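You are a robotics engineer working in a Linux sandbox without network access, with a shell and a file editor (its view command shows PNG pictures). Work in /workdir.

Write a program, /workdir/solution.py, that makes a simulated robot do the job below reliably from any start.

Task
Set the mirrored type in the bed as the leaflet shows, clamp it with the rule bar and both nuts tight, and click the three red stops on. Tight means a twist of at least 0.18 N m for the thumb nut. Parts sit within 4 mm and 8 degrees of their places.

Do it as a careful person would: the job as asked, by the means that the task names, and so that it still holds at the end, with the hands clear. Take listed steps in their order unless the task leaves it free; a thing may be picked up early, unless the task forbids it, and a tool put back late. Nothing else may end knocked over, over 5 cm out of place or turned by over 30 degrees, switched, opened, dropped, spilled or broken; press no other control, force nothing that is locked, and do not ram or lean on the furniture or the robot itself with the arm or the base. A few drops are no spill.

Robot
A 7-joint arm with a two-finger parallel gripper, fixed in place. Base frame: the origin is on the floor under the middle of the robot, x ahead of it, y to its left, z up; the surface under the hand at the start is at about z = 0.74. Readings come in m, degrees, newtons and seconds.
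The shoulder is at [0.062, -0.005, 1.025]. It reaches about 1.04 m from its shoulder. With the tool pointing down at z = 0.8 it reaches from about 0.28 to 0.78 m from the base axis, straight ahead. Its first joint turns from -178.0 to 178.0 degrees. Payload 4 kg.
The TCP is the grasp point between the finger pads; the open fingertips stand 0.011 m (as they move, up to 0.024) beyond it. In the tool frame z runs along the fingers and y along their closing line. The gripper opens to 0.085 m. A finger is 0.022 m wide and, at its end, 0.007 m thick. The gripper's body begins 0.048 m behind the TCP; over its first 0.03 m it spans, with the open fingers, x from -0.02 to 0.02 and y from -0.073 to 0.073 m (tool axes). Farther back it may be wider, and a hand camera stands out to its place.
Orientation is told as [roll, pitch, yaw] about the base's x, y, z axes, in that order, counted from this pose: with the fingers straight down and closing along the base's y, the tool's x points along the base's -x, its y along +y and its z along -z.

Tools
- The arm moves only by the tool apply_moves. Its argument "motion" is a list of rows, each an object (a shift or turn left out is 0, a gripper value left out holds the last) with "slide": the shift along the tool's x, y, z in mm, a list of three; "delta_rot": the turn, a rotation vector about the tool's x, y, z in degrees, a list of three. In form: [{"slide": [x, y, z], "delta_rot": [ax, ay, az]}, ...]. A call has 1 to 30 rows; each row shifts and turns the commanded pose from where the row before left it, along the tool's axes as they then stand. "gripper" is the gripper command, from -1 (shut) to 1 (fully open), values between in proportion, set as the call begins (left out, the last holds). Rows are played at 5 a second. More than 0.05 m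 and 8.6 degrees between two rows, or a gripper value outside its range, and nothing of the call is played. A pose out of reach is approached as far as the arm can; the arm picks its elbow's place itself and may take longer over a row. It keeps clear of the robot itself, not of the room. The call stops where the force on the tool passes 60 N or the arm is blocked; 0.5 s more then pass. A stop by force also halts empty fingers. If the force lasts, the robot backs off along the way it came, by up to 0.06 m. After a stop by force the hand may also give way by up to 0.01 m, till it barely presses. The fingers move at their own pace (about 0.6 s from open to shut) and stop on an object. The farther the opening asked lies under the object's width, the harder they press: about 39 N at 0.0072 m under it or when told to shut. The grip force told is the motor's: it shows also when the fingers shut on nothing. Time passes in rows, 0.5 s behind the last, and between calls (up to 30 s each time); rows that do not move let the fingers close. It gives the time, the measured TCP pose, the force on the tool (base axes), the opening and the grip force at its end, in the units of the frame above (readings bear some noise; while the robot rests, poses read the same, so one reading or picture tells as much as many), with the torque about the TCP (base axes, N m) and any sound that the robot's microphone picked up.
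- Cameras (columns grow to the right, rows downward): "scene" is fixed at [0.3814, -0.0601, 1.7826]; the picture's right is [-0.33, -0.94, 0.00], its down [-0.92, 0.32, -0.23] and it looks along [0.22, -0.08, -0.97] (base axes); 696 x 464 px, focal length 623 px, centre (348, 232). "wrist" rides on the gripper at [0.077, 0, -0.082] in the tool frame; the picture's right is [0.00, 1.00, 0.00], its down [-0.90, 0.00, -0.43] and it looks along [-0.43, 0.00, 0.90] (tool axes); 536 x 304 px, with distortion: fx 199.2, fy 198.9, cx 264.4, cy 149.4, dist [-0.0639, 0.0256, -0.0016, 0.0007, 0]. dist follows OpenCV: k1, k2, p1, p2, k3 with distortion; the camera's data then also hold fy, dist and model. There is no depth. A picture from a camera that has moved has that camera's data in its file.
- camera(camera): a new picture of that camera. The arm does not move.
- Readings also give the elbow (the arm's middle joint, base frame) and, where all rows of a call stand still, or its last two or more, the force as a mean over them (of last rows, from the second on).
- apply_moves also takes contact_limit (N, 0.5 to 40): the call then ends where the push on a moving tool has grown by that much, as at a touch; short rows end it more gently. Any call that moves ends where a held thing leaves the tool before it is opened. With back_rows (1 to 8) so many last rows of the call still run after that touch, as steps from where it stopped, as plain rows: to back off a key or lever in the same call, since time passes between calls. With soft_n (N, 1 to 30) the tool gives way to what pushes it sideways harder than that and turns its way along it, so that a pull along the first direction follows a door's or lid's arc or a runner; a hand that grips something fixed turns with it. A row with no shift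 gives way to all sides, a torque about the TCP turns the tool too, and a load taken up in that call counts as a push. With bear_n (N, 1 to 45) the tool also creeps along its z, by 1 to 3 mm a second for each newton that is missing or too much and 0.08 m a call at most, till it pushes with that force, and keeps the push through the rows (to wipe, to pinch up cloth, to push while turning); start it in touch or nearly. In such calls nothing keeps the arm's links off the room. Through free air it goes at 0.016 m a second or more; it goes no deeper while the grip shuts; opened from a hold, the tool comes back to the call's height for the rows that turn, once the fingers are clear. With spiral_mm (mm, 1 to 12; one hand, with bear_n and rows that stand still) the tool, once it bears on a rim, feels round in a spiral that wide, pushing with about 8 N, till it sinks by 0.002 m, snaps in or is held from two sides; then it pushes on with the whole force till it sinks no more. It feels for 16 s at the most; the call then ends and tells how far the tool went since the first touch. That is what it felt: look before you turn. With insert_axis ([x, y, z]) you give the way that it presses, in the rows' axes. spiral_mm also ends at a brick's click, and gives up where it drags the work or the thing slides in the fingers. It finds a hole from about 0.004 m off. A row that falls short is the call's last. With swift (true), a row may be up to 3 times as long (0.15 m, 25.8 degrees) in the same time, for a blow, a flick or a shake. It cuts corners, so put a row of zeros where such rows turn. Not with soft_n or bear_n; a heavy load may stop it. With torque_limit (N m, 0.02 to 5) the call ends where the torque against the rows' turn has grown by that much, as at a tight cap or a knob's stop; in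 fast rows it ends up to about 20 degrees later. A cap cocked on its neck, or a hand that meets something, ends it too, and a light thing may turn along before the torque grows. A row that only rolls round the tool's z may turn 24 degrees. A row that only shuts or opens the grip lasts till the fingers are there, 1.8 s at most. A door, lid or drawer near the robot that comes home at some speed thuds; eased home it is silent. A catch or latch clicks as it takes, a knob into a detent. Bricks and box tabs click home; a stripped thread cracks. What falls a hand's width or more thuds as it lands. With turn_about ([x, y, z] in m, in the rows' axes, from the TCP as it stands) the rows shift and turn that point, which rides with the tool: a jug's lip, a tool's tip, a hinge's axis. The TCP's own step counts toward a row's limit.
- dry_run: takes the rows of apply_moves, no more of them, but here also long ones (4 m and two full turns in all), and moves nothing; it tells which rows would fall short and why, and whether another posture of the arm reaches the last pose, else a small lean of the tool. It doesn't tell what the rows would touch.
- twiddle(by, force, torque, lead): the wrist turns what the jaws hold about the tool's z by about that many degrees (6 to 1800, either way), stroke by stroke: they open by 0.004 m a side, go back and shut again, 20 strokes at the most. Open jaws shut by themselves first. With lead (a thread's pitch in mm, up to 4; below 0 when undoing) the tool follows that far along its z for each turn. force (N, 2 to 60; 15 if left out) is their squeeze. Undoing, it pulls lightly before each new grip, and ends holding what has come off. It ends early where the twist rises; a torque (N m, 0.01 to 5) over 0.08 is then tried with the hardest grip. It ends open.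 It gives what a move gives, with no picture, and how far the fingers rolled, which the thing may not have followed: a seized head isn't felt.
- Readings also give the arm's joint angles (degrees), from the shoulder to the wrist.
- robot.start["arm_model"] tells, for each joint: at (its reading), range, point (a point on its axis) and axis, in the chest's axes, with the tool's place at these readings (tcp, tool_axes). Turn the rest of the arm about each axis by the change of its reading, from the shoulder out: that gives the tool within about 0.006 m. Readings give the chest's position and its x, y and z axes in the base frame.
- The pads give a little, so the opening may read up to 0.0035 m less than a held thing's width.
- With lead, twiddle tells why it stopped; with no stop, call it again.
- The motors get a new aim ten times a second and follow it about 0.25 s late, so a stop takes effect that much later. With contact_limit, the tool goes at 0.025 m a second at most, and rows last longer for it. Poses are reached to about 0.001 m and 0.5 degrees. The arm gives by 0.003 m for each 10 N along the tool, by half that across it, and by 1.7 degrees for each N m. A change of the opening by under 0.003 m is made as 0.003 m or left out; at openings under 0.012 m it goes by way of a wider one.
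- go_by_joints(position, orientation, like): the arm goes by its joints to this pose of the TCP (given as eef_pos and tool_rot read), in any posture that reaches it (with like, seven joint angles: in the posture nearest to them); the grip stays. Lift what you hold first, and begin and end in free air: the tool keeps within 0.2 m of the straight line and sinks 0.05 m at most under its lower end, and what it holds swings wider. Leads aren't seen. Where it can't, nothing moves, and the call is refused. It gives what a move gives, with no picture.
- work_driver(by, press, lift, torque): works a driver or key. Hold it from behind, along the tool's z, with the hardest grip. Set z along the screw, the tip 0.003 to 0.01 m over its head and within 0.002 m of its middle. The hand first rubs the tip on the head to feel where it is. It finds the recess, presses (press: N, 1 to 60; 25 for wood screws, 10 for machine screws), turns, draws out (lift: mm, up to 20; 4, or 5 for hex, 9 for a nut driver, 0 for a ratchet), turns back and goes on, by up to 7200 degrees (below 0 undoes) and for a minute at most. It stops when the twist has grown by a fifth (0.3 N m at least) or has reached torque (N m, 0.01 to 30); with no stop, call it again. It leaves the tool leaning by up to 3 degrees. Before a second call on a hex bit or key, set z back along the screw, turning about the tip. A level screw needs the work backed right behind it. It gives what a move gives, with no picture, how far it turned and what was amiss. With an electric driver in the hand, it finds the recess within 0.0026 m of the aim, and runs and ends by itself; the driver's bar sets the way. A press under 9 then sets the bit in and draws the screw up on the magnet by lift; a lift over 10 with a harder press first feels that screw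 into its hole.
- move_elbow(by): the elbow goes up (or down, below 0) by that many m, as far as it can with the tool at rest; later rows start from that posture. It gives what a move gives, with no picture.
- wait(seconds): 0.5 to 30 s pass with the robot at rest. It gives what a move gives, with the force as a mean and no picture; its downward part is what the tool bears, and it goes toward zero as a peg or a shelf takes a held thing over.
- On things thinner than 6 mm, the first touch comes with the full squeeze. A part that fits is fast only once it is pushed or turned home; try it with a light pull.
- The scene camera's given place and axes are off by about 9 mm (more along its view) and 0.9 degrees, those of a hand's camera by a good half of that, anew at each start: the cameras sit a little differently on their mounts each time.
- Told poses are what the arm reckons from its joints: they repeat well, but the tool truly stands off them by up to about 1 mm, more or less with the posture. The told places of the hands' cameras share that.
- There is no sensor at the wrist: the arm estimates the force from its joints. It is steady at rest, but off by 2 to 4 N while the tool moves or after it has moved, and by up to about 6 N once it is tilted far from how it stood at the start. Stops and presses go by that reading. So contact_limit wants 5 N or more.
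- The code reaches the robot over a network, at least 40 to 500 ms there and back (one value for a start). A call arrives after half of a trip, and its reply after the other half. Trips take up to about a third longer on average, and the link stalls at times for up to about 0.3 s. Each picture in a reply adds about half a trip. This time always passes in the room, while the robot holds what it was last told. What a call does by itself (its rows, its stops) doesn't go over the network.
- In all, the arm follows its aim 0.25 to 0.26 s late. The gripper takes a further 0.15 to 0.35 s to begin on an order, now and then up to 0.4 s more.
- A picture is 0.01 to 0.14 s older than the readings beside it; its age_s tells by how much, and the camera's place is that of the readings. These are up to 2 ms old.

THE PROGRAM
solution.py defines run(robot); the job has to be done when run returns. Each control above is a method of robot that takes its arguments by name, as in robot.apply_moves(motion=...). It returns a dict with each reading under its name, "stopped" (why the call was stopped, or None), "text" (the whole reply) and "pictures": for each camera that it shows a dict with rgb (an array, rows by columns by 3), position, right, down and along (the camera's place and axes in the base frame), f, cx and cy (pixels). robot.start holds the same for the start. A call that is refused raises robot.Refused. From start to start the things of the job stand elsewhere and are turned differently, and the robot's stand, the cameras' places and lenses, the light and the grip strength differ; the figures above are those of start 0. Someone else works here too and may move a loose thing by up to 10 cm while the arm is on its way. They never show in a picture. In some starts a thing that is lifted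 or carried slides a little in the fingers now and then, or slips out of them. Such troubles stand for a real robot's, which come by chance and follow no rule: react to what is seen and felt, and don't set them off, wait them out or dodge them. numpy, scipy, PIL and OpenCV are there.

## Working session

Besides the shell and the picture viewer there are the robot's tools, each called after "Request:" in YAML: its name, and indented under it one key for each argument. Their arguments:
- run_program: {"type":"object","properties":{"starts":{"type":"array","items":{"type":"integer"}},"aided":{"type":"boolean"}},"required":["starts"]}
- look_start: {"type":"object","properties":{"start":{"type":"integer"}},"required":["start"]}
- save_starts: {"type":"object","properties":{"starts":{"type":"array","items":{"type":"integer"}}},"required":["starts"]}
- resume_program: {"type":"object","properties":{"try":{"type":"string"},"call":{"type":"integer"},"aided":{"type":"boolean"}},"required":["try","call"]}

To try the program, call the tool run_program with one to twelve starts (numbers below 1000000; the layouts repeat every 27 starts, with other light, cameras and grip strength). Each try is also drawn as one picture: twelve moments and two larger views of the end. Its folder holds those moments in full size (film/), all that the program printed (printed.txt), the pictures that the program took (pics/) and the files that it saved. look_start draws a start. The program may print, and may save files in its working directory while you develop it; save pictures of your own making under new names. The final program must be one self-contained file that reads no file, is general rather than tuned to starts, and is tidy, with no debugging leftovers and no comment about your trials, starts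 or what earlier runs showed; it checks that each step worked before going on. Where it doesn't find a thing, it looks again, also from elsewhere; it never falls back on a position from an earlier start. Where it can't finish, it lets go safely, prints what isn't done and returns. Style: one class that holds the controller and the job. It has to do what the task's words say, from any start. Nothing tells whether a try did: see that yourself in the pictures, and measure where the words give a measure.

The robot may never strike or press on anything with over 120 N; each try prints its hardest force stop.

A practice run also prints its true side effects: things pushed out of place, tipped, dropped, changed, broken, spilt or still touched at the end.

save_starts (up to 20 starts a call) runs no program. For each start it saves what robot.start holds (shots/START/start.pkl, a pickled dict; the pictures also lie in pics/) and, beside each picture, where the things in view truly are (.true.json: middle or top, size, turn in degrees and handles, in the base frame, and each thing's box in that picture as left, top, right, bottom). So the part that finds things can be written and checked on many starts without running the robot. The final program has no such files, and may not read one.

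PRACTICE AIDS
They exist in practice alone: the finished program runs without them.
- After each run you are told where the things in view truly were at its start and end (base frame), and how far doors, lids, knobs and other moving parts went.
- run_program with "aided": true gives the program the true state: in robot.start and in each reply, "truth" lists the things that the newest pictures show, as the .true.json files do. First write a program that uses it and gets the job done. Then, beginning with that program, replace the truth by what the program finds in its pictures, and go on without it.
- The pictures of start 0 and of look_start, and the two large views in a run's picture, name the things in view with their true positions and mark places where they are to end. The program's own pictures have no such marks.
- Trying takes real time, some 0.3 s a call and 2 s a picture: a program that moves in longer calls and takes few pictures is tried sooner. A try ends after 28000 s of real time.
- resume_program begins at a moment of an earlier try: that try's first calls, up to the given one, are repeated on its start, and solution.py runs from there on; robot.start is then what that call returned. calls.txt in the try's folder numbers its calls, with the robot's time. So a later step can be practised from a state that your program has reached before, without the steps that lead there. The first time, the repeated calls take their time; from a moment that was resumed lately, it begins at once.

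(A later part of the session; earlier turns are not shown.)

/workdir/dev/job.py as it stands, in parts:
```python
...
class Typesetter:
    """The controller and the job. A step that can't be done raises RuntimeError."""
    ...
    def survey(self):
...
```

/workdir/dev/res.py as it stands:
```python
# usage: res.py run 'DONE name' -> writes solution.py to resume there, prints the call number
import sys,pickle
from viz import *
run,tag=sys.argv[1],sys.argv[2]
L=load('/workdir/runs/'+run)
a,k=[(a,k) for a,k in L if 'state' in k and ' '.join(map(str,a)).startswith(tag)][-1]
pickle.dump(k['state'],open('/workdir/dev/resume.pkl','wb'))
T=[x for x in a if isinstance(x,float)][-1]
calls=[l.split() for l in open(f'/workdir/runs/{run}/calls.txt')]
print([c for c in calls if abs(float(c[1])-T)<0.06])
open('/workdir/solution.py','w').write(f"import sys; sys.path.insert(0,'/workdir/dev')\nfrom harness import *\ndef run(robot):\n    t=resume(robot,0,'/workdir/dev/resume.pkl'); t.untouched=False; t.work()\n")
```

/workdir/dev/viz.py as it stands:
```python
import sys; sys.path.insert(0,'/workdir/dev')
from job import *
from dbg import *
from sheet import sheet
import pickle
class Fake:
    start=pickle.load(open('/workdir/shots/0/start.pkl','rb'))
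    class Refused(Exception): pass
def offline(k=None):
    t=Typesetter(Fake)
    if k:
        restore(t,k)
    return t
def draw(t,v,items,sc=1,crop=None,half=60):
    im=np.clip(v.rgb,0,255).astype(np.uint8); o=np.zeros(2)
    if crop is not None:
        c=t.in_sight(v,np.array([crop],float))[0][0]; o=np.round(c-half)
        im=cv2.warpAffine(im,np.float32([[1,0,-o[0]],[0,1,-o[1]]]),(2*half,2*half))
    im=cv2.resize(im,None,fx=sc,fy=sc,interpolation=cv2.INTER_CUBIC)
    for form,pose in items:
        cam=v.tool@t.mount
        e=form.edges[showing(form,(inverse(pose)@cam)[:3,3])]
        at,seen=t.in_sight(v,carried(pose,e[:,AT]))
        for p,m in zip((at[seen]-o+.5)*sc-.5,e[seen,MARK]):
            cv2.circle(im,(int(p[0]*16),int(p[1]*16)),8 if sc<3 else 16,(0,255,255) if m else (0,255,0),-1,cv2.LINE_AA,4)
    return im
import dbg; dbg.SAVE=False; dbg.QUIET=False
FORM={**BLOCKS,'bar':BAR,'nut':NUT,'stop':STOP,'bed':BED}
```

```bash
cd /workdir/dev; cat > ../solution.py <<'E'
import sys; sys.path.insert(0,'/workdir/dev')
from job import *
def run(robot):
    t=Typesetter(robot); t.survey(); print('missing',[p.name for p in t.parts if p.pose is None])
E
```

```text
(no output)
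```

Request:
run_program:
  starts: [28,33,37,46]

```text
start 28: the program ran to its end; ended at 124 s after 86 calls; force stops 0; side effects: none; picture: runs/016_start28/film.png
truly, at the start (base frame, m): type bed middle [0.553, 0.125, 0.764], turned -90.0 degrees; letter n block middle [0.594, 0.38, 0.761], turned 141.0 degrees; letter i block middle [0.646, 0.289, 0.761], turned 95.0 degrees; letter g block middle [0.689, -0.149, 0.761], turned -136.0 degrees; letter h block middle [0.487, 0.294, 0.761], turned -90.0 degrees; letter t block middle [0.594, 0.464, 0.756], turned -9.0 degrees; star block middle [0.734, 0.322, 0.759], turned -93.0 degrees; letter o block middle [0.598, 0.285, 0.761], turned 3.0 degrees; letter w block middle [0.703, 0.378, 0.761], turned -136.0 degrees; letter l block middle [0.53, 0.469, 0.752], turned 155.0 degrees; moon block middle [0.477, 0.344, 0.761], turned 7.0 degrees; brass rule bar middle [0.739, 0.11, 0.758], turned -94.0 degrees; thumb nut middle [0.555, -0.105, 0.754], turned -81.0 degrees; thumb nut middle [0.464, -0.048, 0.754], turned 163.0 degrees; lay stop middle [0.501, -0.071, 0.756], turned -151.0 degrees; lay stop middle [0.55, -0.028, 0.756], turned 57.0 degrees
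truly, at the end (base frame, m): type bed middle [0.553, 0.125, 0.764], turned -90.0 degrees; letter n block middle [0.594, 0.38, 0.761], turned 141.0 degrees; letter i block middle [0.646, 0.289, 0.761], turned 95.0 degrees; letter g block middle [0.689, -0.149, 0.761], turned -136.0 degrees; letter h block middle [0.487, 0.294, 0.761], turned -90.0 degrees; letter t block middle [0.594, 0.464, 0.756], turned -9.0 degrees; star block middle [0.734, 0.322, 0.759], turned -93.0 degrees; letter o block middle [0.598, 0.285, 0.761], turned 3.0 degrees; letter w block middle [0.703, 0.378, 0.761], turned -136.0 degrees; letter l block middle [0.53, 0.469, 0.752], turned 155.0 degrees; moon block middle [0.477, 0.344, 0.761], turned 7.0 degrees; brass rule bar middle [0.739, 0.11, 0.758], turned -94.0 degrees; thumb nut middle [0.555, -0.105, 0.754], turned -81.0 degrees; thumb nut middle [0.464, -0.048, 0.754], turned 163.0 degrees; lay stop middle [0.501, -0.071, 0.756], turned -151.0 degrees; lay stop middle [0.55, -0.028, 0.756], turned 57.0 degrees
missing []

start 33: the program ran to its end; ended at 106 s after 87 calls; force stops 0; side effects: none; picture: runs/016_start33/film.png
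truly, at the start (base frame, m): type bed middle [0.461, 0.027, 0.764], turned -114.0 degrees; letter n block middle [0.699, 0.374, 0.752], turned 97.0 degrees; letter i block middle [0.463, 0.28, 0.761], turned 2.0 degrees; letter g block middle [0.477, -0.197, 0.761], turned -90.0 degrees; letter h block middle [0.647, 0.254, 0.761], turned 1.0 degrees; letter t block middle [0.572, 0.283, 0.761], turned 142.0 degrees; star block middle [0.725, 0.234, 0.761], turned -117.0 degrees; letter o block middle [0.524, 0.37, 0.752], turned 176.0 degrees; letter w block middle [0.588, 0.216, 0.761], turned 40.0 degrees; letter l block middle [0.591, 0.368, 0.749], turned 55.0 degrees; moon block middle [0.524, 0.222, 0.761], turned 119.0 degrees; brass rule bar middle [0.768, 0.052, 0.749], turned -100.0 degrees; thumb nut middle [0.606, -0.302, 0.751], turned -46.0 degrees; thumb nut middle [0.597, -0.22, 0.754], turned -128.0 degrees; lay stop middle [0.46, -0.15, 0.756], turned 108.0 degrees; lay stop middle [0.659, -0.168, 0.756], turned -172.0 degrees
truly, at the end (base frame, m): type bed middle [0.461, 0.027, 0.764], turned -114.0 degrees; letter n block middle [0.699, 0.374, 0.752], turned 97.0 degrees; letter i block middle [0.463, 0.28, 0.761], turned 2.0 degrees; letter g block middle [0.477, -0.197, 0.761], turned -90.0 degrees; letter h block middle [0.647, 0.254, 0.761], turned 1.0 degrees; letter t block middle [0.572, 0.283, 0.761], turned 142.0 degrees; star block middle [0.725, 0.234, 0.761], turned -117.0 degrees; letter o block middle [0.524, 0.37, 0.752], turned 176.0 degrees; letter w block middle [0.588, 0.216, 0.761], turned 40.0 degrees; letter l block middle [0.591, 0.368, 0.749], turned 55.0 degrees; moon block middle [0.524, 0.222, 0.761], turned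 119.0 degrees; brass rule bar middle [0.768, 0.052, 0.749], turned -100.0 degrees; thumb nut middle [0.606, -0.302, 0.751], turned -46.0 degrees; thumb nut middle [0.597, -0.22, 0.754], turned -128.0 degrees; lay stop middle [0.46, -0.15, 0.756], turned 108.0 degrees; lay stop middle [0.659, -0.168, 0.756], turned -172.0 degrees
missing []

start 37: the program ran to its end; ended at 182 s after 110 calls; force stops 0; side effects: none; picture: runs/016_start37/film.png
truly, at the start (base frame, m): type bed middle [0.534, -0.048, 0.764], turned 1.0 degrees; letter n block middle [0.655, 0.231, 0.761], turned 13.0 degrees; letter i block middle [0.603, 0.315, 0.752], turned -104.0 degrees; letter g block middle [0.585, -0.323, 0.761], turned -35.0 degrees; letter h block middle [0.478, 0.185, 0.752], turned 167.0 degrees; letter t block middle [0.515, 0.097, 0.761], turned 141.0 degrees; star block middle [0.759, 0.152, 0.761], turned -156.0 degrees; letter o block middle [0.663, 0.312, 0.752], turned -99.0 degrees; letter w block middle [0.785, 0.233, 0.759], turned -93.0 degrees; letter l block middle [0.699, 0.252, 0.761], turned 8.0 degrees; moon block middle [0.537, 0.324, 0.747], turned -41.0 degrees; brass rule bar middle [0.775, 0.005, 0.764], turned -111.0 degrees; thumb nut middle [0.677, -0.32, 0.754], turned 58.0 degrees; thumb nut middle [0.634, -0.169, 0.754], turned -92.0 degrees; lay stop middle [0.497, -0.203, 0.747], turned -162.0 degrees; lay stop middle [0.624, -0.211, 0.756], turned -51.0 degrees
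truly, at the end (base frame, m): type bed middle [0.534, -0.048, 0.764], turned 1.0 degrees; letter n block middle [0.655, 0.231, 0.761], turned 13.0 degrees; letter i block middle [0.603, 0.315, 0.752], turned -104.0 degrees; letter g block middle [0.585, -0.323, 0.761], turned -35.0 degrees; letter h block middle [0.478, 0.185, 0.752], turned 167.0 degrees; letter t block middle [0.515, 0.097, 0.761], turned 141.0 degrees; star block middle [0.759, 0.152, 0.761], turned -156.0 degrees; letter o block middle [0.663, 0.312, 0.752], turned -99.0 degrees; letter w block middle [0.785, 0.233, 0.759], turned -93.0 degrees; letter l block middle [0.699, 0.252, 0.761], turned 8.0 degrees; moon block middle [0.537, 0.324, 0.747], turned -41.0 degrees; brass rule bar middle [0.775, 0.005, 0.764], turned -111.0 degrees; thumb nut middle [0.677, -0.32, 0.754], turned 58.0 degrees; thumb nut middle [0.634, -0.169, 0.754], turned -92.0 degrees; lay stop middle [0.497, -0.203, 0.747], turned -162.0 degrees; lay stop middle [0.624, -0.211, 0.756], turned -51.0 degrees
missing []

start 46: the program ran to its end; ended at 167 s after 108 calls; force stops 0; side effects: none; picture: runs/016_start46/film.png
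truly, at the start (base frame, m): type bed middle [0.553, 0.075, 0.764], turned -90.0 degrees; letter n block middle [0.643, 0.422, 0.752], turned 94.0 degrees; letter i block middle [0.558, 0.424, 0.752], turned 60.0 degrees; letter g block middle [0.695, -0.266, 0.752], turned -81.0 degrees; letter h block middle [0.708, 0.308, 0.761], turned 81.0 degrees; letter t block middle [0.534, 0.245, 0.761], turned -45.0 degrees; star block middle [0.752, 0.237, 0.748], turned -32.0 degrees; letter o block middle [0.533, 0.374, 0.761], turned 101.0 degrees; letter w block middle [0.65, 0.287, 0.761], turned 8.0 degrees; letter l block middle [0.592, 0.284, 0.761], turned 41.0 degrees; moon block middle [0.447, 0.336, 0.758], turned -99.0 degrees; brass rule bar middle [0.756, 0.079, 0.749], turned -92.0 degrees; thumb nut middle [0.66, -0.193, 0.754], turned -41.0 degrees; thumb nut middle [0.642, -0.137, 0.754], turned 115.0 degrees; lay stop middle [0.52, -0.273, 0.747], turned 82.0 degrees; lay stop middle [0.629, -0.267, 0.747], turned 175.0 degrees
truly, at the end (base frame, m): type bed middle [0.553, 0.075, 0.764], turned -90.0 degrees; letter n block middle [0.643, 0.422, 0.752], turned 94.0 degrees; letter i block middle [0.558, 0.424, 0.752], turned 60.0 degrees; letter g block middle [0.695, -0.266, 0.752], turned -81.0 degrees; letter h block middle [0.708, 0.308, 0.761], turned 81.0 degrees; letter t block middle [0.534, 0.245, 0.761], turned -45.0 degrees; star block middle [0.752, 0.237, 0.748], turned -32.0 degrees; letter o block middle [0.533, 0.374, 0.761], turned 101.0 degrees; letter w block middle [0.65, 0.287, 0.761], turned 8.0 degrees; letter l block middle [0.592, 0.284, 0.761], turned 41.0 degrees; moon block middle [0.447, 0.336, 0.758], turned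 -99.0 degrees; brass rule bar middle [0.756, 0.079, 0.749], turned -92.0 degrees; thumb nut middle [0.66, -0.193, 0.754], turned -41.0 degrees; thumb nut middle [0.642, -0.137, 0.754], turned 115.0 degrees; lay stop middle [0.52, -0.273, 0.747], turned 82.0 degrees; lay stop middle [0.629, -0.267, 0.747], turned 175.0 degrees
missing []
```

```bash
cd /workdir/runs; for d in $(ls -d 0* | tail -4); do echo $d; grep '^calib\|^leaflet\|^bar\|^doubt' $d/dbg.txt | sed 's/np.float[0-9]*//g; s/ h\[[^]]*\]//g' | cut -c1-170; done
```

```text
016_start28
calib 7 [553.61 125.09 760.56   0.06  -0.15 -89.79] [-4.53 -6.44  1.02 -0.38  0.74  0.18] [((0.72), (0.02)), ((0.86), (0.81))]
leaflet [819.2  92.8 746.3  -1.3 -59.9  -2.5] 0.84 330 [593.91 124.88 748.55   0.    -0.     0.03]
bar bar [739.4 110.  759. ] y86 t36 p17.3 s0.83 m0.78 n884
016_start33
calib 7 [ 460.53   27.48  759.95   -0.09    0.14 -114.35] [ 2.84 -3.81  6.37 -0.67 -0.03 -0.21] [((0.58), (0.04)), ((0.69), (0.7))]
leaflet [826.9 -98.8 744.    1.  -60.    1.7] 0.86 285 [592.32  25.97 747.95   0.     0.     0.07]
bar bar [766.7  52.9 747.9] y80 t0 p16.3 s0.75 m0.70 n1067
016_start37
calib 7 [534.58 -47.37 761.72   0.04  -0.01   0.86] [ 1.82 -0.13 -8.48 -0.43 -0.49  0.17] [((0.79), (0.81)), ((0.65), (0.03))]
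leaflet [848.6 -29.8 746.4   0.2 -59.7   0.3] 0.83 325 [643.5  -24.24 749.71   0.     0.    -0.02]
bar bar [775.2   4.7 765. ] y69 t22 p14.3 s0.75 m0.74 n810
doubt G [479.5 186.1 753.2] y-152 t91 p7.5 s0.79 m0.00 n171 | O [479.3 186.1 753.4] y169 t87 p6.9 s0.73 m0.00 n189 | T [479.7 186.1 753.8] y9 t93 p6.2 s0.71 m0.00 n162
doubt moon [537.9 324.2 747.5] y-48 t91 p9.1 s0.79 m0.79 n266 | moon [538.  324.1 747.6] y124 t91 p8.9 s0.77 m0.72 n273 | I [538.  324.1 747.8] y144 t91 p8.8 s0.76 m0.66 
016_start46
calib 7 [553.23  74.53 760.56   0.02  -0.03 -89.57] [ 1.52 -2.51  6.88  0.25  0.03 -0.28] [((0.67), (0.06)), ((0.78), (0.69))]
leaflet [804.8 101.8 745.5   0.8 -60.1   1.2] 0.76 322 [593.41  74.08 748.56   0.    -0.     0.02]
bar bar [755.6  80.  748.9] y88 t0 p17.2 s0.75 m0.75 n1154
doubt G [ 694.9 -265.1  751.8] y128 t90 p8.5 s0.63 m0.64 n484 | G [ 694.9 -265.1  751.9] y-43 t90 p7.9 s0.60 m0.53 n480 | H [ 695.1 -265.1  751.5] y-15 t90 p7.2 s0.57 m0.
doubt star [750.3 237.8 749.3] y-58 t89 p7.3 s0.63 m0.47 n352 | star [750.4 237.9 749.3] y131 t89 p7.2 s0.62 m0.52 n351 | moon [750.2 237.9 749.3] y-5 t92 p6.9 s0.61 m0.5
```

```bash
cd /workdir; ls; ls dev dev/src; wc -l dev/src/*.py; cat solution.py
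```

```text
dev
pics
runs
shots
solution.py
start0
dev:
__pycache__
a.png
b.png
ba.py
bedx.pkl
build.py
dbg.py
ex.py
fitbed.py
fitbed2.py
fitblk.py
fitmat.py
fitrest.py
geo.py
glyph.py
glyph2.py
harness.py
job.py
m0.png
m12.png
m2.py
m6.png
mont.py
mount.py
res.py
resume.pkl
s0.pkl
s0b.pkl
s0c.pkl
s0d.pkl
sheet.py
src
t1.py
t2.py
t3.py
tab.py
tab2.py
tile.py
tr.py
viz.py

dev/src:
a_shapes.py
b_vision.py
c_arm.py
d_see.py
e_find.py
f_hand.py
g_job.py
  316 dev/src/a_shapes.py
   68 dev/src/b_vision.py
  194 dev/src/c_arm.py
  125 dev/src/d_see.py
  280 dev/src/e_find.py
  224 dev/src/f_hand.py
  239 dev/src/g_job.py
 1446 total
import sys; sys.path.insert(0,'/workdir/dev')
from job import *
def run(robot):
    t=Typesetter(robot); t.survey(); print('missing',[p.name for p in t.parts if p.pose is None])
```

```bash
cd /workdir/dev; cat src/a_shapes.py src/b_vision.py
```

```text
"""Sets mirrored type in its bed, clamps it with the rule bar and two nuts, and clicks three stops on.

Things are found by fitting their edges to pictures of the hand camera, which is first calibrated
on the bed. Lengths are in mm, angles in degrees, and poses are 4 x 4 matrices in the base frame.
"""
import itertools
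from types import SimpleNamespace as Record

import cv2
import numpy as np
from numpy.lib.stride_tricks import sliding_window_view
from scipy.ndimage import gaussian_filter1d
from scipy.spatial.transform import Rotation

X, Y, Z = np.eye(3)


# ------------------------------------------------------------------------------------------ poses

def frame(rotation=np.eye(3), place=(0, 0, 0)):
    rotation, place = np.asarray(rotation, float), np.asarray(place, float)
    pose = np.zeros(np.broadcast_shapes(rotation.shape[:-2], place.shape[:-1]) + (4, 4))
    pose[..., :3, :3], pose[..., :3, 3], pose[..., 3, 3] = rotation, place, 1
    return pose


def shift(x=0.0, y=0.0, z=0.0):
    return frame(place=np.stack(np.broadcast_arrays(x, y, z), -1))


def turn(axis, angle):
    vector = np.radians(np.asarray(angle, float))[..., None] * axis
    return frame(Rotation.from_rotvec(vector.reshape(-1, 3)).as_matrix().reshape(vector.shape + (3,)))


def inverse(pose):
    back = np.swapaxes(pose[..., :3, :3], -1, -2)
    return frame(back, -(back @ pose[..., :3, 3:])[..., 0])


def carried(pose, points):
    return points @ np.swapaxes(pose[..., :3, :3], -1, -2) + pose[..., None, :3, 3]


def step_of(pose):
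    """The pose as a shift and a rotation vector."""
    return np.r_[pose[:3, 3], Rotation.from_matrix(pose[:3, :3]).as_rotvec(degrees=True)]


def pose_of(step):
    return frame(Rotation.from_rotvec(step[3:], degrees=True).as_matrix(), step[:3])


def between(start, end, share):
    """Goes the given share of the way along a straight line, turning evenly."""
    return start @ pose_of(step_of(inverse(start) @ end) * share)


def lean(direction):
    return np.degrees(np.arccos(np.clip(direction[..., 2], -1, 1)))


def bearing(direction):
    return np.degrees(np.arctan2(direction[..., 1], direction[..., 0]))


def wrapped(angle):
    return (angle + 180) % 360 - 180


def grid(*axes):
    return [values.ravel() for values in np.meshgrid(*axes, indexing="ij")]


DOWN = turn(Y, 180)


# ----------------------------------------------------------------------------------------- shapes
# A shape has edges, to be seen, and boxes, to be kept clear of. An edge is a table row: a point,
# its direction, the normals of its two faces, the rule that says when it shows, whether it is
# brighter (1) or darker (-1) outside, and whether it is a mark that tells the thing or its way round.

AT, ALONG, FACE, WALL, RULE, SIGN, MARK = slice(0, 3), slice(3, 6), slice(6, 9), slice(9, 12), 12, 13, 14
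EITHER, BOTH, OUTLINE, BRINK = range(4)


def arc(a, b, first, last, count, x=0.0):
    angle = np.radians(np.linspace(first, last, count))
    return np.c_[x + a * np.cos(angle), b * np.sin(angle)]


def circle(radius, count=36):
    return arc(radius, radius, 0, 360, count + 1)[:-1]


def oblong(length, width, corner=0.0):
    middles = np.array([[1, 1], [-1, 1], [-1, -1], [1, -1]]) * [length / 2 - corner, width / 2 - corner]
    return np.vstack([middle + arc(corner, corner, 90 * k, 90 * k + 90, 7 if corner else 1)
                      for k, middle in enumerate(middles)])


def mirrored(half):
    return np.vstack([half, np.array(half)[::-1] * [-1, 1]])


def rim(outline, z, rule, spacing, sign=0, face=1, wall=1, mark=0):
    """Edges round a level outline that runs anticlockwise."""
    outline = np.asarray(outline, float)
    sides = np.roll(outline, -1, 0) - outline
    lengths = np.linalg.norm(sides, axis=1)
    ends = np.cumsum(lengths)
    count = max(round(ends[-1] / spacing), 6)
    way = (np.arange(count) + 0.5) * ends[-1] / count
    side = np.searchsorted(ends, way)
    along = sides[side] / lengths[side, None]
    edges = np.zeros((count, 15))
    edges[:, AT] = np.c_[outline[side] + along * (way - ends[side] + lengths[side])[:, None], np.full(count, z)]
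    edges[:, ALONG], edges[:, FACE] = np.c_[along, np.zeros(count)], face * Z
    edges[:, WALL] = wall * np.cross(edges[:, ALONG], Z)
    edges[:, RULE:] = rule, sign, mark
    return edges


def seams(outline, low, high, rule, count, mark=0):
    """Upright edges at the corners of an outline."""
    sides = np.c_[np.roll(outline, -1, 0) - outline, np.zeros(len(outline))]
    walls = np.cross(sides / np.linalg.norm(sides, axis=1)[:, None], Z)
    heights = low + (high - low) * (np.arange(count) + 0.5) / count
    return np.array([[*corner, z, *Z, *walls[k - 1], *walls[k], rule, 0, mark]
                     for k, corner in enumerate(outline) for z in heights])


def post(radius, height, spacing, mark=0):
    """Edges of a round post that stands on something."""
    return np.vstack([rim(circle(radius), height, EITHER, spacing, mark=mark),
                      rim(circle(radius), 0, BOTH, spacing, mark=mark),
                      seams(circle(radius), 0, height, OUTLINE, round(height / spacing), mark)])


def placed(edges, x, y):
    return edges + np.r_[x, y, np.zeros(13)]


def box(length, width, low, high, x=0.0, y=0.0):
    return [[x - length / 2, y - width / 2, low], [x + length / 2, y + width / 2, high]]


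def corners(boxes):
    picks = np.array(list(itertools.product((0, 1), repeat=3)))
    return boxes[:, picks, np.arange(3)].reshape(-1, 3)


def shape(kind, edges, boxes, spins=(0,), **more):
    """Spins are the turns about its own z after which the shape looks the same."""
    boxes = np.array(boxes, float)
    points = corners(boxes)
    return Record(kind=kind, edges=np.vstack(edges), boxes=boxes, corners=points, spins=turn(Z, spins),
                  middle=(points.min(0) + points.max(0)) / 2, **more)


def pinch(width, length, low, high, spin=0):
    """Two opposite faces that the jaws can take: so far apart along y, so long and between these heights."""
    return Record(width=width, half=np.array([length, 0, high - low]) / 2, pose=turn(Z, spin) @ shift(z=(low + high) / 2))


def block_shape(width, strokes, two_way):
    foot, body = oblong(width, 42), oblong(width, 32)
    ledge, groove = rim(foot, 6, EITHER, 3), rim(body, 6, BOTH, 3)
    edges = [rim(body, 21, EITHER, 3), seams(body, 6, 21, EITHER, 5), seams(foot, 0, 6, EITHER, 2),
             rim(foot, 0, EITHER, 3, face=-1), ledge[abs(ledge[:, 1]) > 16], groove[abs(groove[:, 3]) > 0.5]]
    for stroke in strokes:
        edges += [rim(stroke, 23, BRINK, 2, sign=1, mark=1), rim(stroke, 21, BOTH, 2, sign=1, mark=1)]
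    return shape("block", edges, [box(width, 42, 0, 6), box(width, 32, 6, 21)], (0, 180) if two_way else (0,),
                 width=width, pinches=[pinch(32, width, 6, 21), pinch(42, width, 0, 6), pinch(width, 32, 0, 21, 90)],
                 rests=[frame(), turn(Y, 90), turn(Y, -90), turn(X, 108.4), turn(X, -108.4), turn(Y, 180)])


# Each block's width, its face as seen from above, and whether it looks the same after a half turn.
HALF_N = np.array([(-11, -13.3), (-6.2, -13.3), (6.8, 6.5), (6.8, -13.3), (11, -13.3)])
BLOCKS = {
    "N": block_shape(25.8, [np.vstack([HALF_N, -HALF_N])], True),
    "I": block_shape(12.8, [mirrored([(4.6, -13.3), (4.6, -10.9), (2.2, -10.9), (2.2, 10.9), (4.6, 10.9),
                                      (4.6, 13.3)])], True),
    "G": block_shape(24.0, [np.vstack([arc(10.1, 13.4, -180, 151, 23), arc(5.7, 8.9, 133, -155, 16),
                                       [(-0.3, -3.4), (-0.3, 0.9), (-10.1, 0.9)]])], False),
    "H": block_shape(25.0, [mirrored([(6.2, -2.2), (6.2, -13.3), (10.6, -13.3), (10.6, 13.3), (6.2, 13.3),
                                      (6.2, 2.2)])], True),
    "T": block_shape(21.8, [mirrored([(2.3, -13.4), (2.3, 8.9), (9.2, 8.9), (9.2, 13.4)])], False),
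    "star": block_shape(15.9, [np.roll(circle(1, 10), 1, 1)[::-1] * ([[2.7], [6.3]] * 5)], False),
    "O": block_shape(27.0, [arc(11.7, 13.4, 0, 345, 24), arc(7.2, 8.9, 345, 0, 24)], True),
    "W": block_shape(34.0, [np.vstack([[(0, 2.2)], mirrored([(4.2, -13.3), (8.2, -13.3), (15, 13.3), (10.9, 13.3),
                                                             (6.1, -6), (1, 13.3)])])], False),
    "L": block_shape(19.0, [[(-7.7, -13.4), (7.7, -13.4), (7.7, 13.4), (3.2, 13.4), (3.2, -9), (-7.7, -9)]], False),
    "moon": block_shape(13.9, [np.vstack([arc(10.4, 10.8, -90, 90, 13, -5), arc(4.8, 7.7, 90, -90, 9, -5)])], False),
}

# The forme as the leaflet shows it, in the bed's frame: each row is set from the +x end of its pocket.
ROWS = {36: ("N", "I", "G", "H", "T"), -36: ("star", "O", "W", "L", "moon")}
POCKET, POCKET_DEPTH = (112.0, 42.8), 4.0
STUDS, STUD_HEIGHT = ((92, 0), (-92, 0)), 18.0
PINS, PIN_HEIGHT = ((-78, 55), (-36, -72), (36, -72)), 8.5
BED_THICKNESS, BOARD_THICKNESS, BAR_SEAT, BAR_THICKNESS, NUT_HEIGHT, STOP_HEIGHT = 12.0, 9.0, 2.0, 5.0, 10.6, 20.5
THREAD, PITCH, NUT_TORQUE = 5.6, 1.0, 0.45

BED_RIM = shape("bed", [rim(oblong(230, 170, 8), 0, EITHER, 6, sign=-1)], [box(230, 170, -BED_THICKNESS, 0)])
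BED = shape(
    "bed",
    [BED_RIM.edges]
    + [rim(oblong(*POCKET) + (0, y), z, BOTH, 5, sign=sign, wall=-1)
       for y in ROWS for z, sign in ((0, 1), (-POCKET_DEPTH, -1))]
    + [placed(post(3, STUD_HEIGHT - 1, 3), *stud) for stud in STUDS]
    + [placed(post(2.9, PIN_HEIGHT, 2, mark=1), *pin) for pin in PINS],
    [box(230, 170, -BED_THICKNESS, 0)] + [box(6, 6, 0, STUD_HEIGHT, *stud) for stud in STUDS]
    + [box(6, 6, 0, PIN_HEIGHT, *pin) for pin in PINS])
BOARD = shape(
    "board", [rim(oblong(270, 640), 0, EITHER, 10, sign=1)],
    [box(270, 640, -BOARD_THICKNESS, 0)] + [box(46, 9, 0, 8, 108, y) for y in (-50, 50)])
LEAFLET = shape("leaflet", [rim(oblong(297, 420) + (148.5, 0), 0, EITHER, 10, sign=-1)], [box(297, 420, -8, 0, 148.5)])
LEAFLET_FOOT = shape("leaflet", [LEAFLET.edges[LEAFLET.edges[:, 0] < 60]], [box(60, 420, -8, 0, 30)])
LEAFLET_LEAN = 60
BAR = shape(
    "bar",
    [rim(oblong(214, 38, 8), BAR_THICKNESS, EITHER, 4), rim(oblong(214, 38, 8), 0, BOTH, 8),
     rim(oblong(100, 5), 17, EITHER, 4, mark=1), rim(oblong(100, 5), BAR_THICKNESS, BOTH, 8),
     seams(oblong(100, 5), BAR_THICKNESS, 17, EITHER, 3)]
    + [placed(rim(circle(3.3), BAR_THICKNESS, BRINK, 1.5, wall=0, mark=1), *stud) for stud in STUDS],
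    [box(214, 38, 0, BAR_THICKNESS), box(100, 5, BAR_THICKNESS, 17)], (0, 180),
    pinches=[pinch(5, 20, BAR_THICKNESS, 17), pinch(38, 20, 0, BAR_THICKNESS)], rests=[frame()])
NUT = shape(
    "nut",
    [rim(circle(12.5), NUT_HEIGHT, EITHER, 2), rim(circle(12.5), 0, EITHER, 2, face=-1),
     seams(circle(12.5), 0, NUT_HEIGHT, OUTLINE, 5), rim(circle(3), NUT_HEIGHT, BRINK, 1.5, sign=1, wall=0, mark=1)],
    [box(25, 25, 0, NUT_HEIGHT)], range(0, 180, 15), pinches=[pinch(25, 12, 0, NUT_HEIGHT)],
    rests=[frame(), turn(Y, 90)])
STOP = shape(
    "stop",
    [rim(circle(6.9), STOP_HEIGHT, EITHER, 1.5), rim(circle(6.9), 0, EITHER, 1.5, face=-1),
     seams(circle(6.9), 0, STOP_HEIGHT, OUTLINE, 12)],
    [box(13.8, 13.8, 0, STOP_HEIGHT)], range(0, 180, 15), pinches=[pinch(13.8, 8, 0, STOP_HEIGHT)],
    rests=[frame(), turn(Y, 90), turn(Y, -90)])


def middle_of(form, pose):
    return carried(pose, form.middle[None])[..., 0, :]


def laid(form, turns, x, y, level):
    """The turned shape with its middle over a spot and its lowest point on a level."""
    poses = turns @ shift(*-form.middle)
    return shift(x, y, level - carried(poses, form.corners)[..., 2].min(-1)) @ poses


# ------------------------------------------------------------------------------------------- hand

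FULL_OPENING = 85.0
MOUNT = frame(Rotation.from_matrix([[0, -0.9026, -0.4305], [1, 0, 0], [0, -0.4305, 0.9026]]).as_matrix(),
              (76.7, 0, -82.1))


def fingertip(opening):
    """How far the fingertips stand beyond the TCP; they swing on links."""
    return np.sqrt(57.5 ** 2 - (opening / 2 - 5.7) ** 2) - 33.3


def hand_boxes(opening):
    """Boxes in the tool frame: the two pads first, then the rest of the fingers, the hand and the wrist."""
    tip, half = fingertip(opening), opening / 2
    finger = [(22, 0, 7, tip - 38, tip), (16, 7, 12, tip - 38, tip - 6), (39, 0, 31, tip - 64, tip - 36)]
    boxes = [box(width, outer - inner, low, high, y=side * (half + (inner + outer) / 2))
             for width, inner, outer, low, high in finger for side in (1, -1)]
    return np.array(boxes + [box(42, 2 * max(half + 31, 66), -100, -52), box(76, 80, -145, -68),
                             box(24, 44, -140, -85, -50), box(94, 94, -350, -140), box(50, 96, -185, -135, 60),
                             box(40, 32, -125, -64, 78), box(30, 20, -130, -85, 50)])


def solids(pose, boxes):
    """Boxes as the poses of their middles and their half sizes."""
    return pose[..., None, :, :] @ frame(place=boxes.mean(1)), (boxes[:, 1] - boxes[:, 0]) / 2


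def gaps(first, second):
    """The least gap between each of the first solids and all of the second, by separating axes."""
    (a, a_half), (b, b_half) = first, second
    relative = inverse(a)[..., None, :, :] @ b
    axes, offset = relative[..., :3, :3], relative[..., :3, 3]
    size, a_half = abs(axes), a_half[:, None]
    gap = np.maximum((abs(offset) - a_half - (size * b_half[:, None]).sum(-1)).max(-1),
                     (abs((axes * offset[..., None]).sum(-2)) - b_half - (size * a_half[..., None]).sum(-2)).max(-1))
    for i, j in itertools.product(range(3), repeat=2):
        i1, i2, j1, j2 = (i + 1) % 3, (i + 2) % 3, (j + 1) % 3, (j + 2) % 3
        across = (abs(offset[..., i2] * axes[..., i1, j] - offset[..., i1] * axes[..., i2, j])
                  - a_half[..., i1] * size[..., i2, j] - a_half[..., i2] * size[..., i1, j]
                  - b_half[:, j1] * size[..., i, j2] - b_half[:, j2] * size[..., i, j1])
        sine = np.sqrt(np.maximum(1 - size[..., i, j] ** 2, 0))
        gap = np.where(sine > 0.05, np.maximum(gap, across / np.maximum(sine, 0.05)), gap)
    return gap.min(-1)




def grasps(form, straight):
    """Ways to hold a shape, all or those from straight above: tool poses in its frame, widths and costs."""
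    ways = []
    if straight:
        pitch, flip, aside, depth = grid([0], (0, 180), np.arange(-9, 10), (2, 3, 4, 5))
    else:
        pitch, flip, aside, depth = grid(np.arange(0, 360, 15), (0, 180), (-8, -4, 0, 4, 8), (-2, 1, 4, 7, 10))
    for faces in form.pinches[:1 if straight else None]:
        tools = turn(Y, pitch) @ DOWN @ turn(Z, flip) @ shift(aside, 0, depth - fingertip(faces.width))
        spots = carried(inverse(tools), np.transpose(grid(np.linspace(-1, 1, 9), [0], np.linspace(-1, 1, 9))) * faces.half)
        cover = ((abs(spots[..., 0]) < 11) & (spots[..., 2] < fingertip(faces.width))).mean(1)
        clear = gaps(solids(faces.pose @ tools, hand_boxes(faces.width + 4)), solids(frame(), form.boxes)).min(1) > 1.5
        cost = 3 * (1 - cover) + 0.04 * abs(aside) - 0.02 * depth + 6 / min(faces.half[::2]) ** 2
        good = clear & (cover > 0.3)
        ways.append(Record(poses=faces.pose @ tools[good], width=faces.width, costs=cost[good]))
    return ways
# --------------------------------------------------------------------------------------- pictures
# A view is a picture with the lens's data and the pose and opening of the hand that took it.

def pixels(view, points):
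    """Where points of the camera's frame show in the picture."""
    k1, k2, p1, p2 = view.dist[:4]
    depth = np.maximum(points[..., 2], 1e-3)
    x, y = points[..., 0] / depth, points[..., 1] / depth
    r2 = np.minimum(x * x + y * y, 4)
    radial = 1 + k1 * r2 + k2 * r2 * r2
    return np.stack([x * radial + 2 * p1 * x * y + p2 * (r2 + 2 * x * x),
                     y * radial + 2 * p2 * x * y + p1 * (r2 + 2 * y * y)], -1) * view.focal + view.centre


def sampled(image, at, how=cv2.INTER_LINEAR):
    return cv2.remap(image, np.clip(at, -1e4, 1e4).astype(np.float32), None, how, borderMode=cv2.BORDER_REPLICATE)


def inside(view, at, margin=3):
    return ((at > margin) & (at < np.array(view.rgb.shape[1::-1]) - 1 - margin)).all(-1)


def hidden(points, eye, boxes):
    """Whether boxes stand between points and an eye."""
    ray = (eye[..., None, :] - points)[..., None, :]
    ray = np.where(abs(ray) < 1e-6, 1e-6, ray)
    one, other = (boxes[:, 0] + 0.2 - points[:, None]) / ray, (boxes[:, 1] - 0.2 - points[:, None]) / ray
    return (np.maximum(np.minimum(one, other).max(-1), 0) < np.minimum(np.maximum(one, other).min(-1), 1)).any(-1)


def showing(form, eye):
    """Which edges of a shape show from an eye, or from each of several, given in the shape's frame."""
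    edges = form.edges
    face, wall = [eye @ edges[:, side].T > (edges[:, side] * edges[:, AT]).sum(1) for side in (FACE, WALL)]
    shows = np.choose(edges[:, RULE].astype(int), [face | wall, face & wall, face ^ wall, face & ~wall])
    return shows & ~hidden(edges[:, AT], eye, form.boxes) if form.kind in ("block", "bar") else shows


def nearest_edges(view, at, normal, sign, reach):
    """Looks along each normal for a step in colour; gives its offset in pixels and its contrast."""
    offsets = np.arange(-reach - 2, reach + 2.01, 0.5)
    line = at[:, None] + offsets[:, None] * normal[:, None]
    across = normal[:, None, ::-1] * (1, -1)
    profile = sum(sampled(view.rgb, line + k * across, cv2.INTER_CUBIC) for k in (-1, 0, 1)) / 3
    slope = 2 * gaussian_filter1d(profile, 1.2, axis=1, order=1)
    size = np.sqrt((slope ** 2).mean(2))
    strength = np.where(slope[..., :2].sum(2) * sign[:, None] < 0, 0, size / (profile.mean(2) + 40))
    peak = (size > np.roll(size, 1, 1)) & (size >= np.roll(size, -1, 1)) & (abs(offsets) <= reach)
    best = 1 + (peak * np.sqrt(strength) * np.exp(-0.5 * (offsets / reach) ** 2))[:, 1:-1].argmax(1)
    rows = np.arange(len(at))
    before, top, after = (size[rows, best + k] for k in (-1, 0, 1))
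    fine = 0.25 * (before - after) / np.minimum(before - 2 * top + after, -1e-6)
    return offsets[best] + np.clip(fine, -0.5, 0.5), (peak * strength)[rows, best]


def edge_maps(patch, known):
    """How well a patch has an edge across each of 16 directions: first of any sign, then brighter ahead."""
    smooth = cv2.GaussianBlur(patch, (0, 0), 0.8)
    rows, columns = (cv2.Sobel(smooth, cv2.CV_32F, *order) / 8 for order in ((0, 1), (1, 0)))
    strongest = (rows ** 2 + columns ** 2).argmax(2)[..., None]
    row, column = (np.take_along_axis(slope, strongest, 2)[..., 0] for slope in (rows, columns))
    contrast = np.hypot(row, column) / (smooth.mean(2) + 40)
    weight = known * contrast ** 2 / (contrast ** 2 + 0.04 ** 2)
    cosine = np.cos(np.arctan2(column, row) - np.arange(16, dtype=np.float32)[:, None, None] * np.float32(np.pi / 8))
    maps = np.concatenate([cosine ** 4 - 0.375, 1.2 * (np.maximum(cosine, 0) ** 4 - 0.19 - 0.2 * (cosine < 0))])
    return np.array([cv2.GaussianBlur(layer * weight, (0, 0), 1.2)[::2, ::2] for layer in maps])
```

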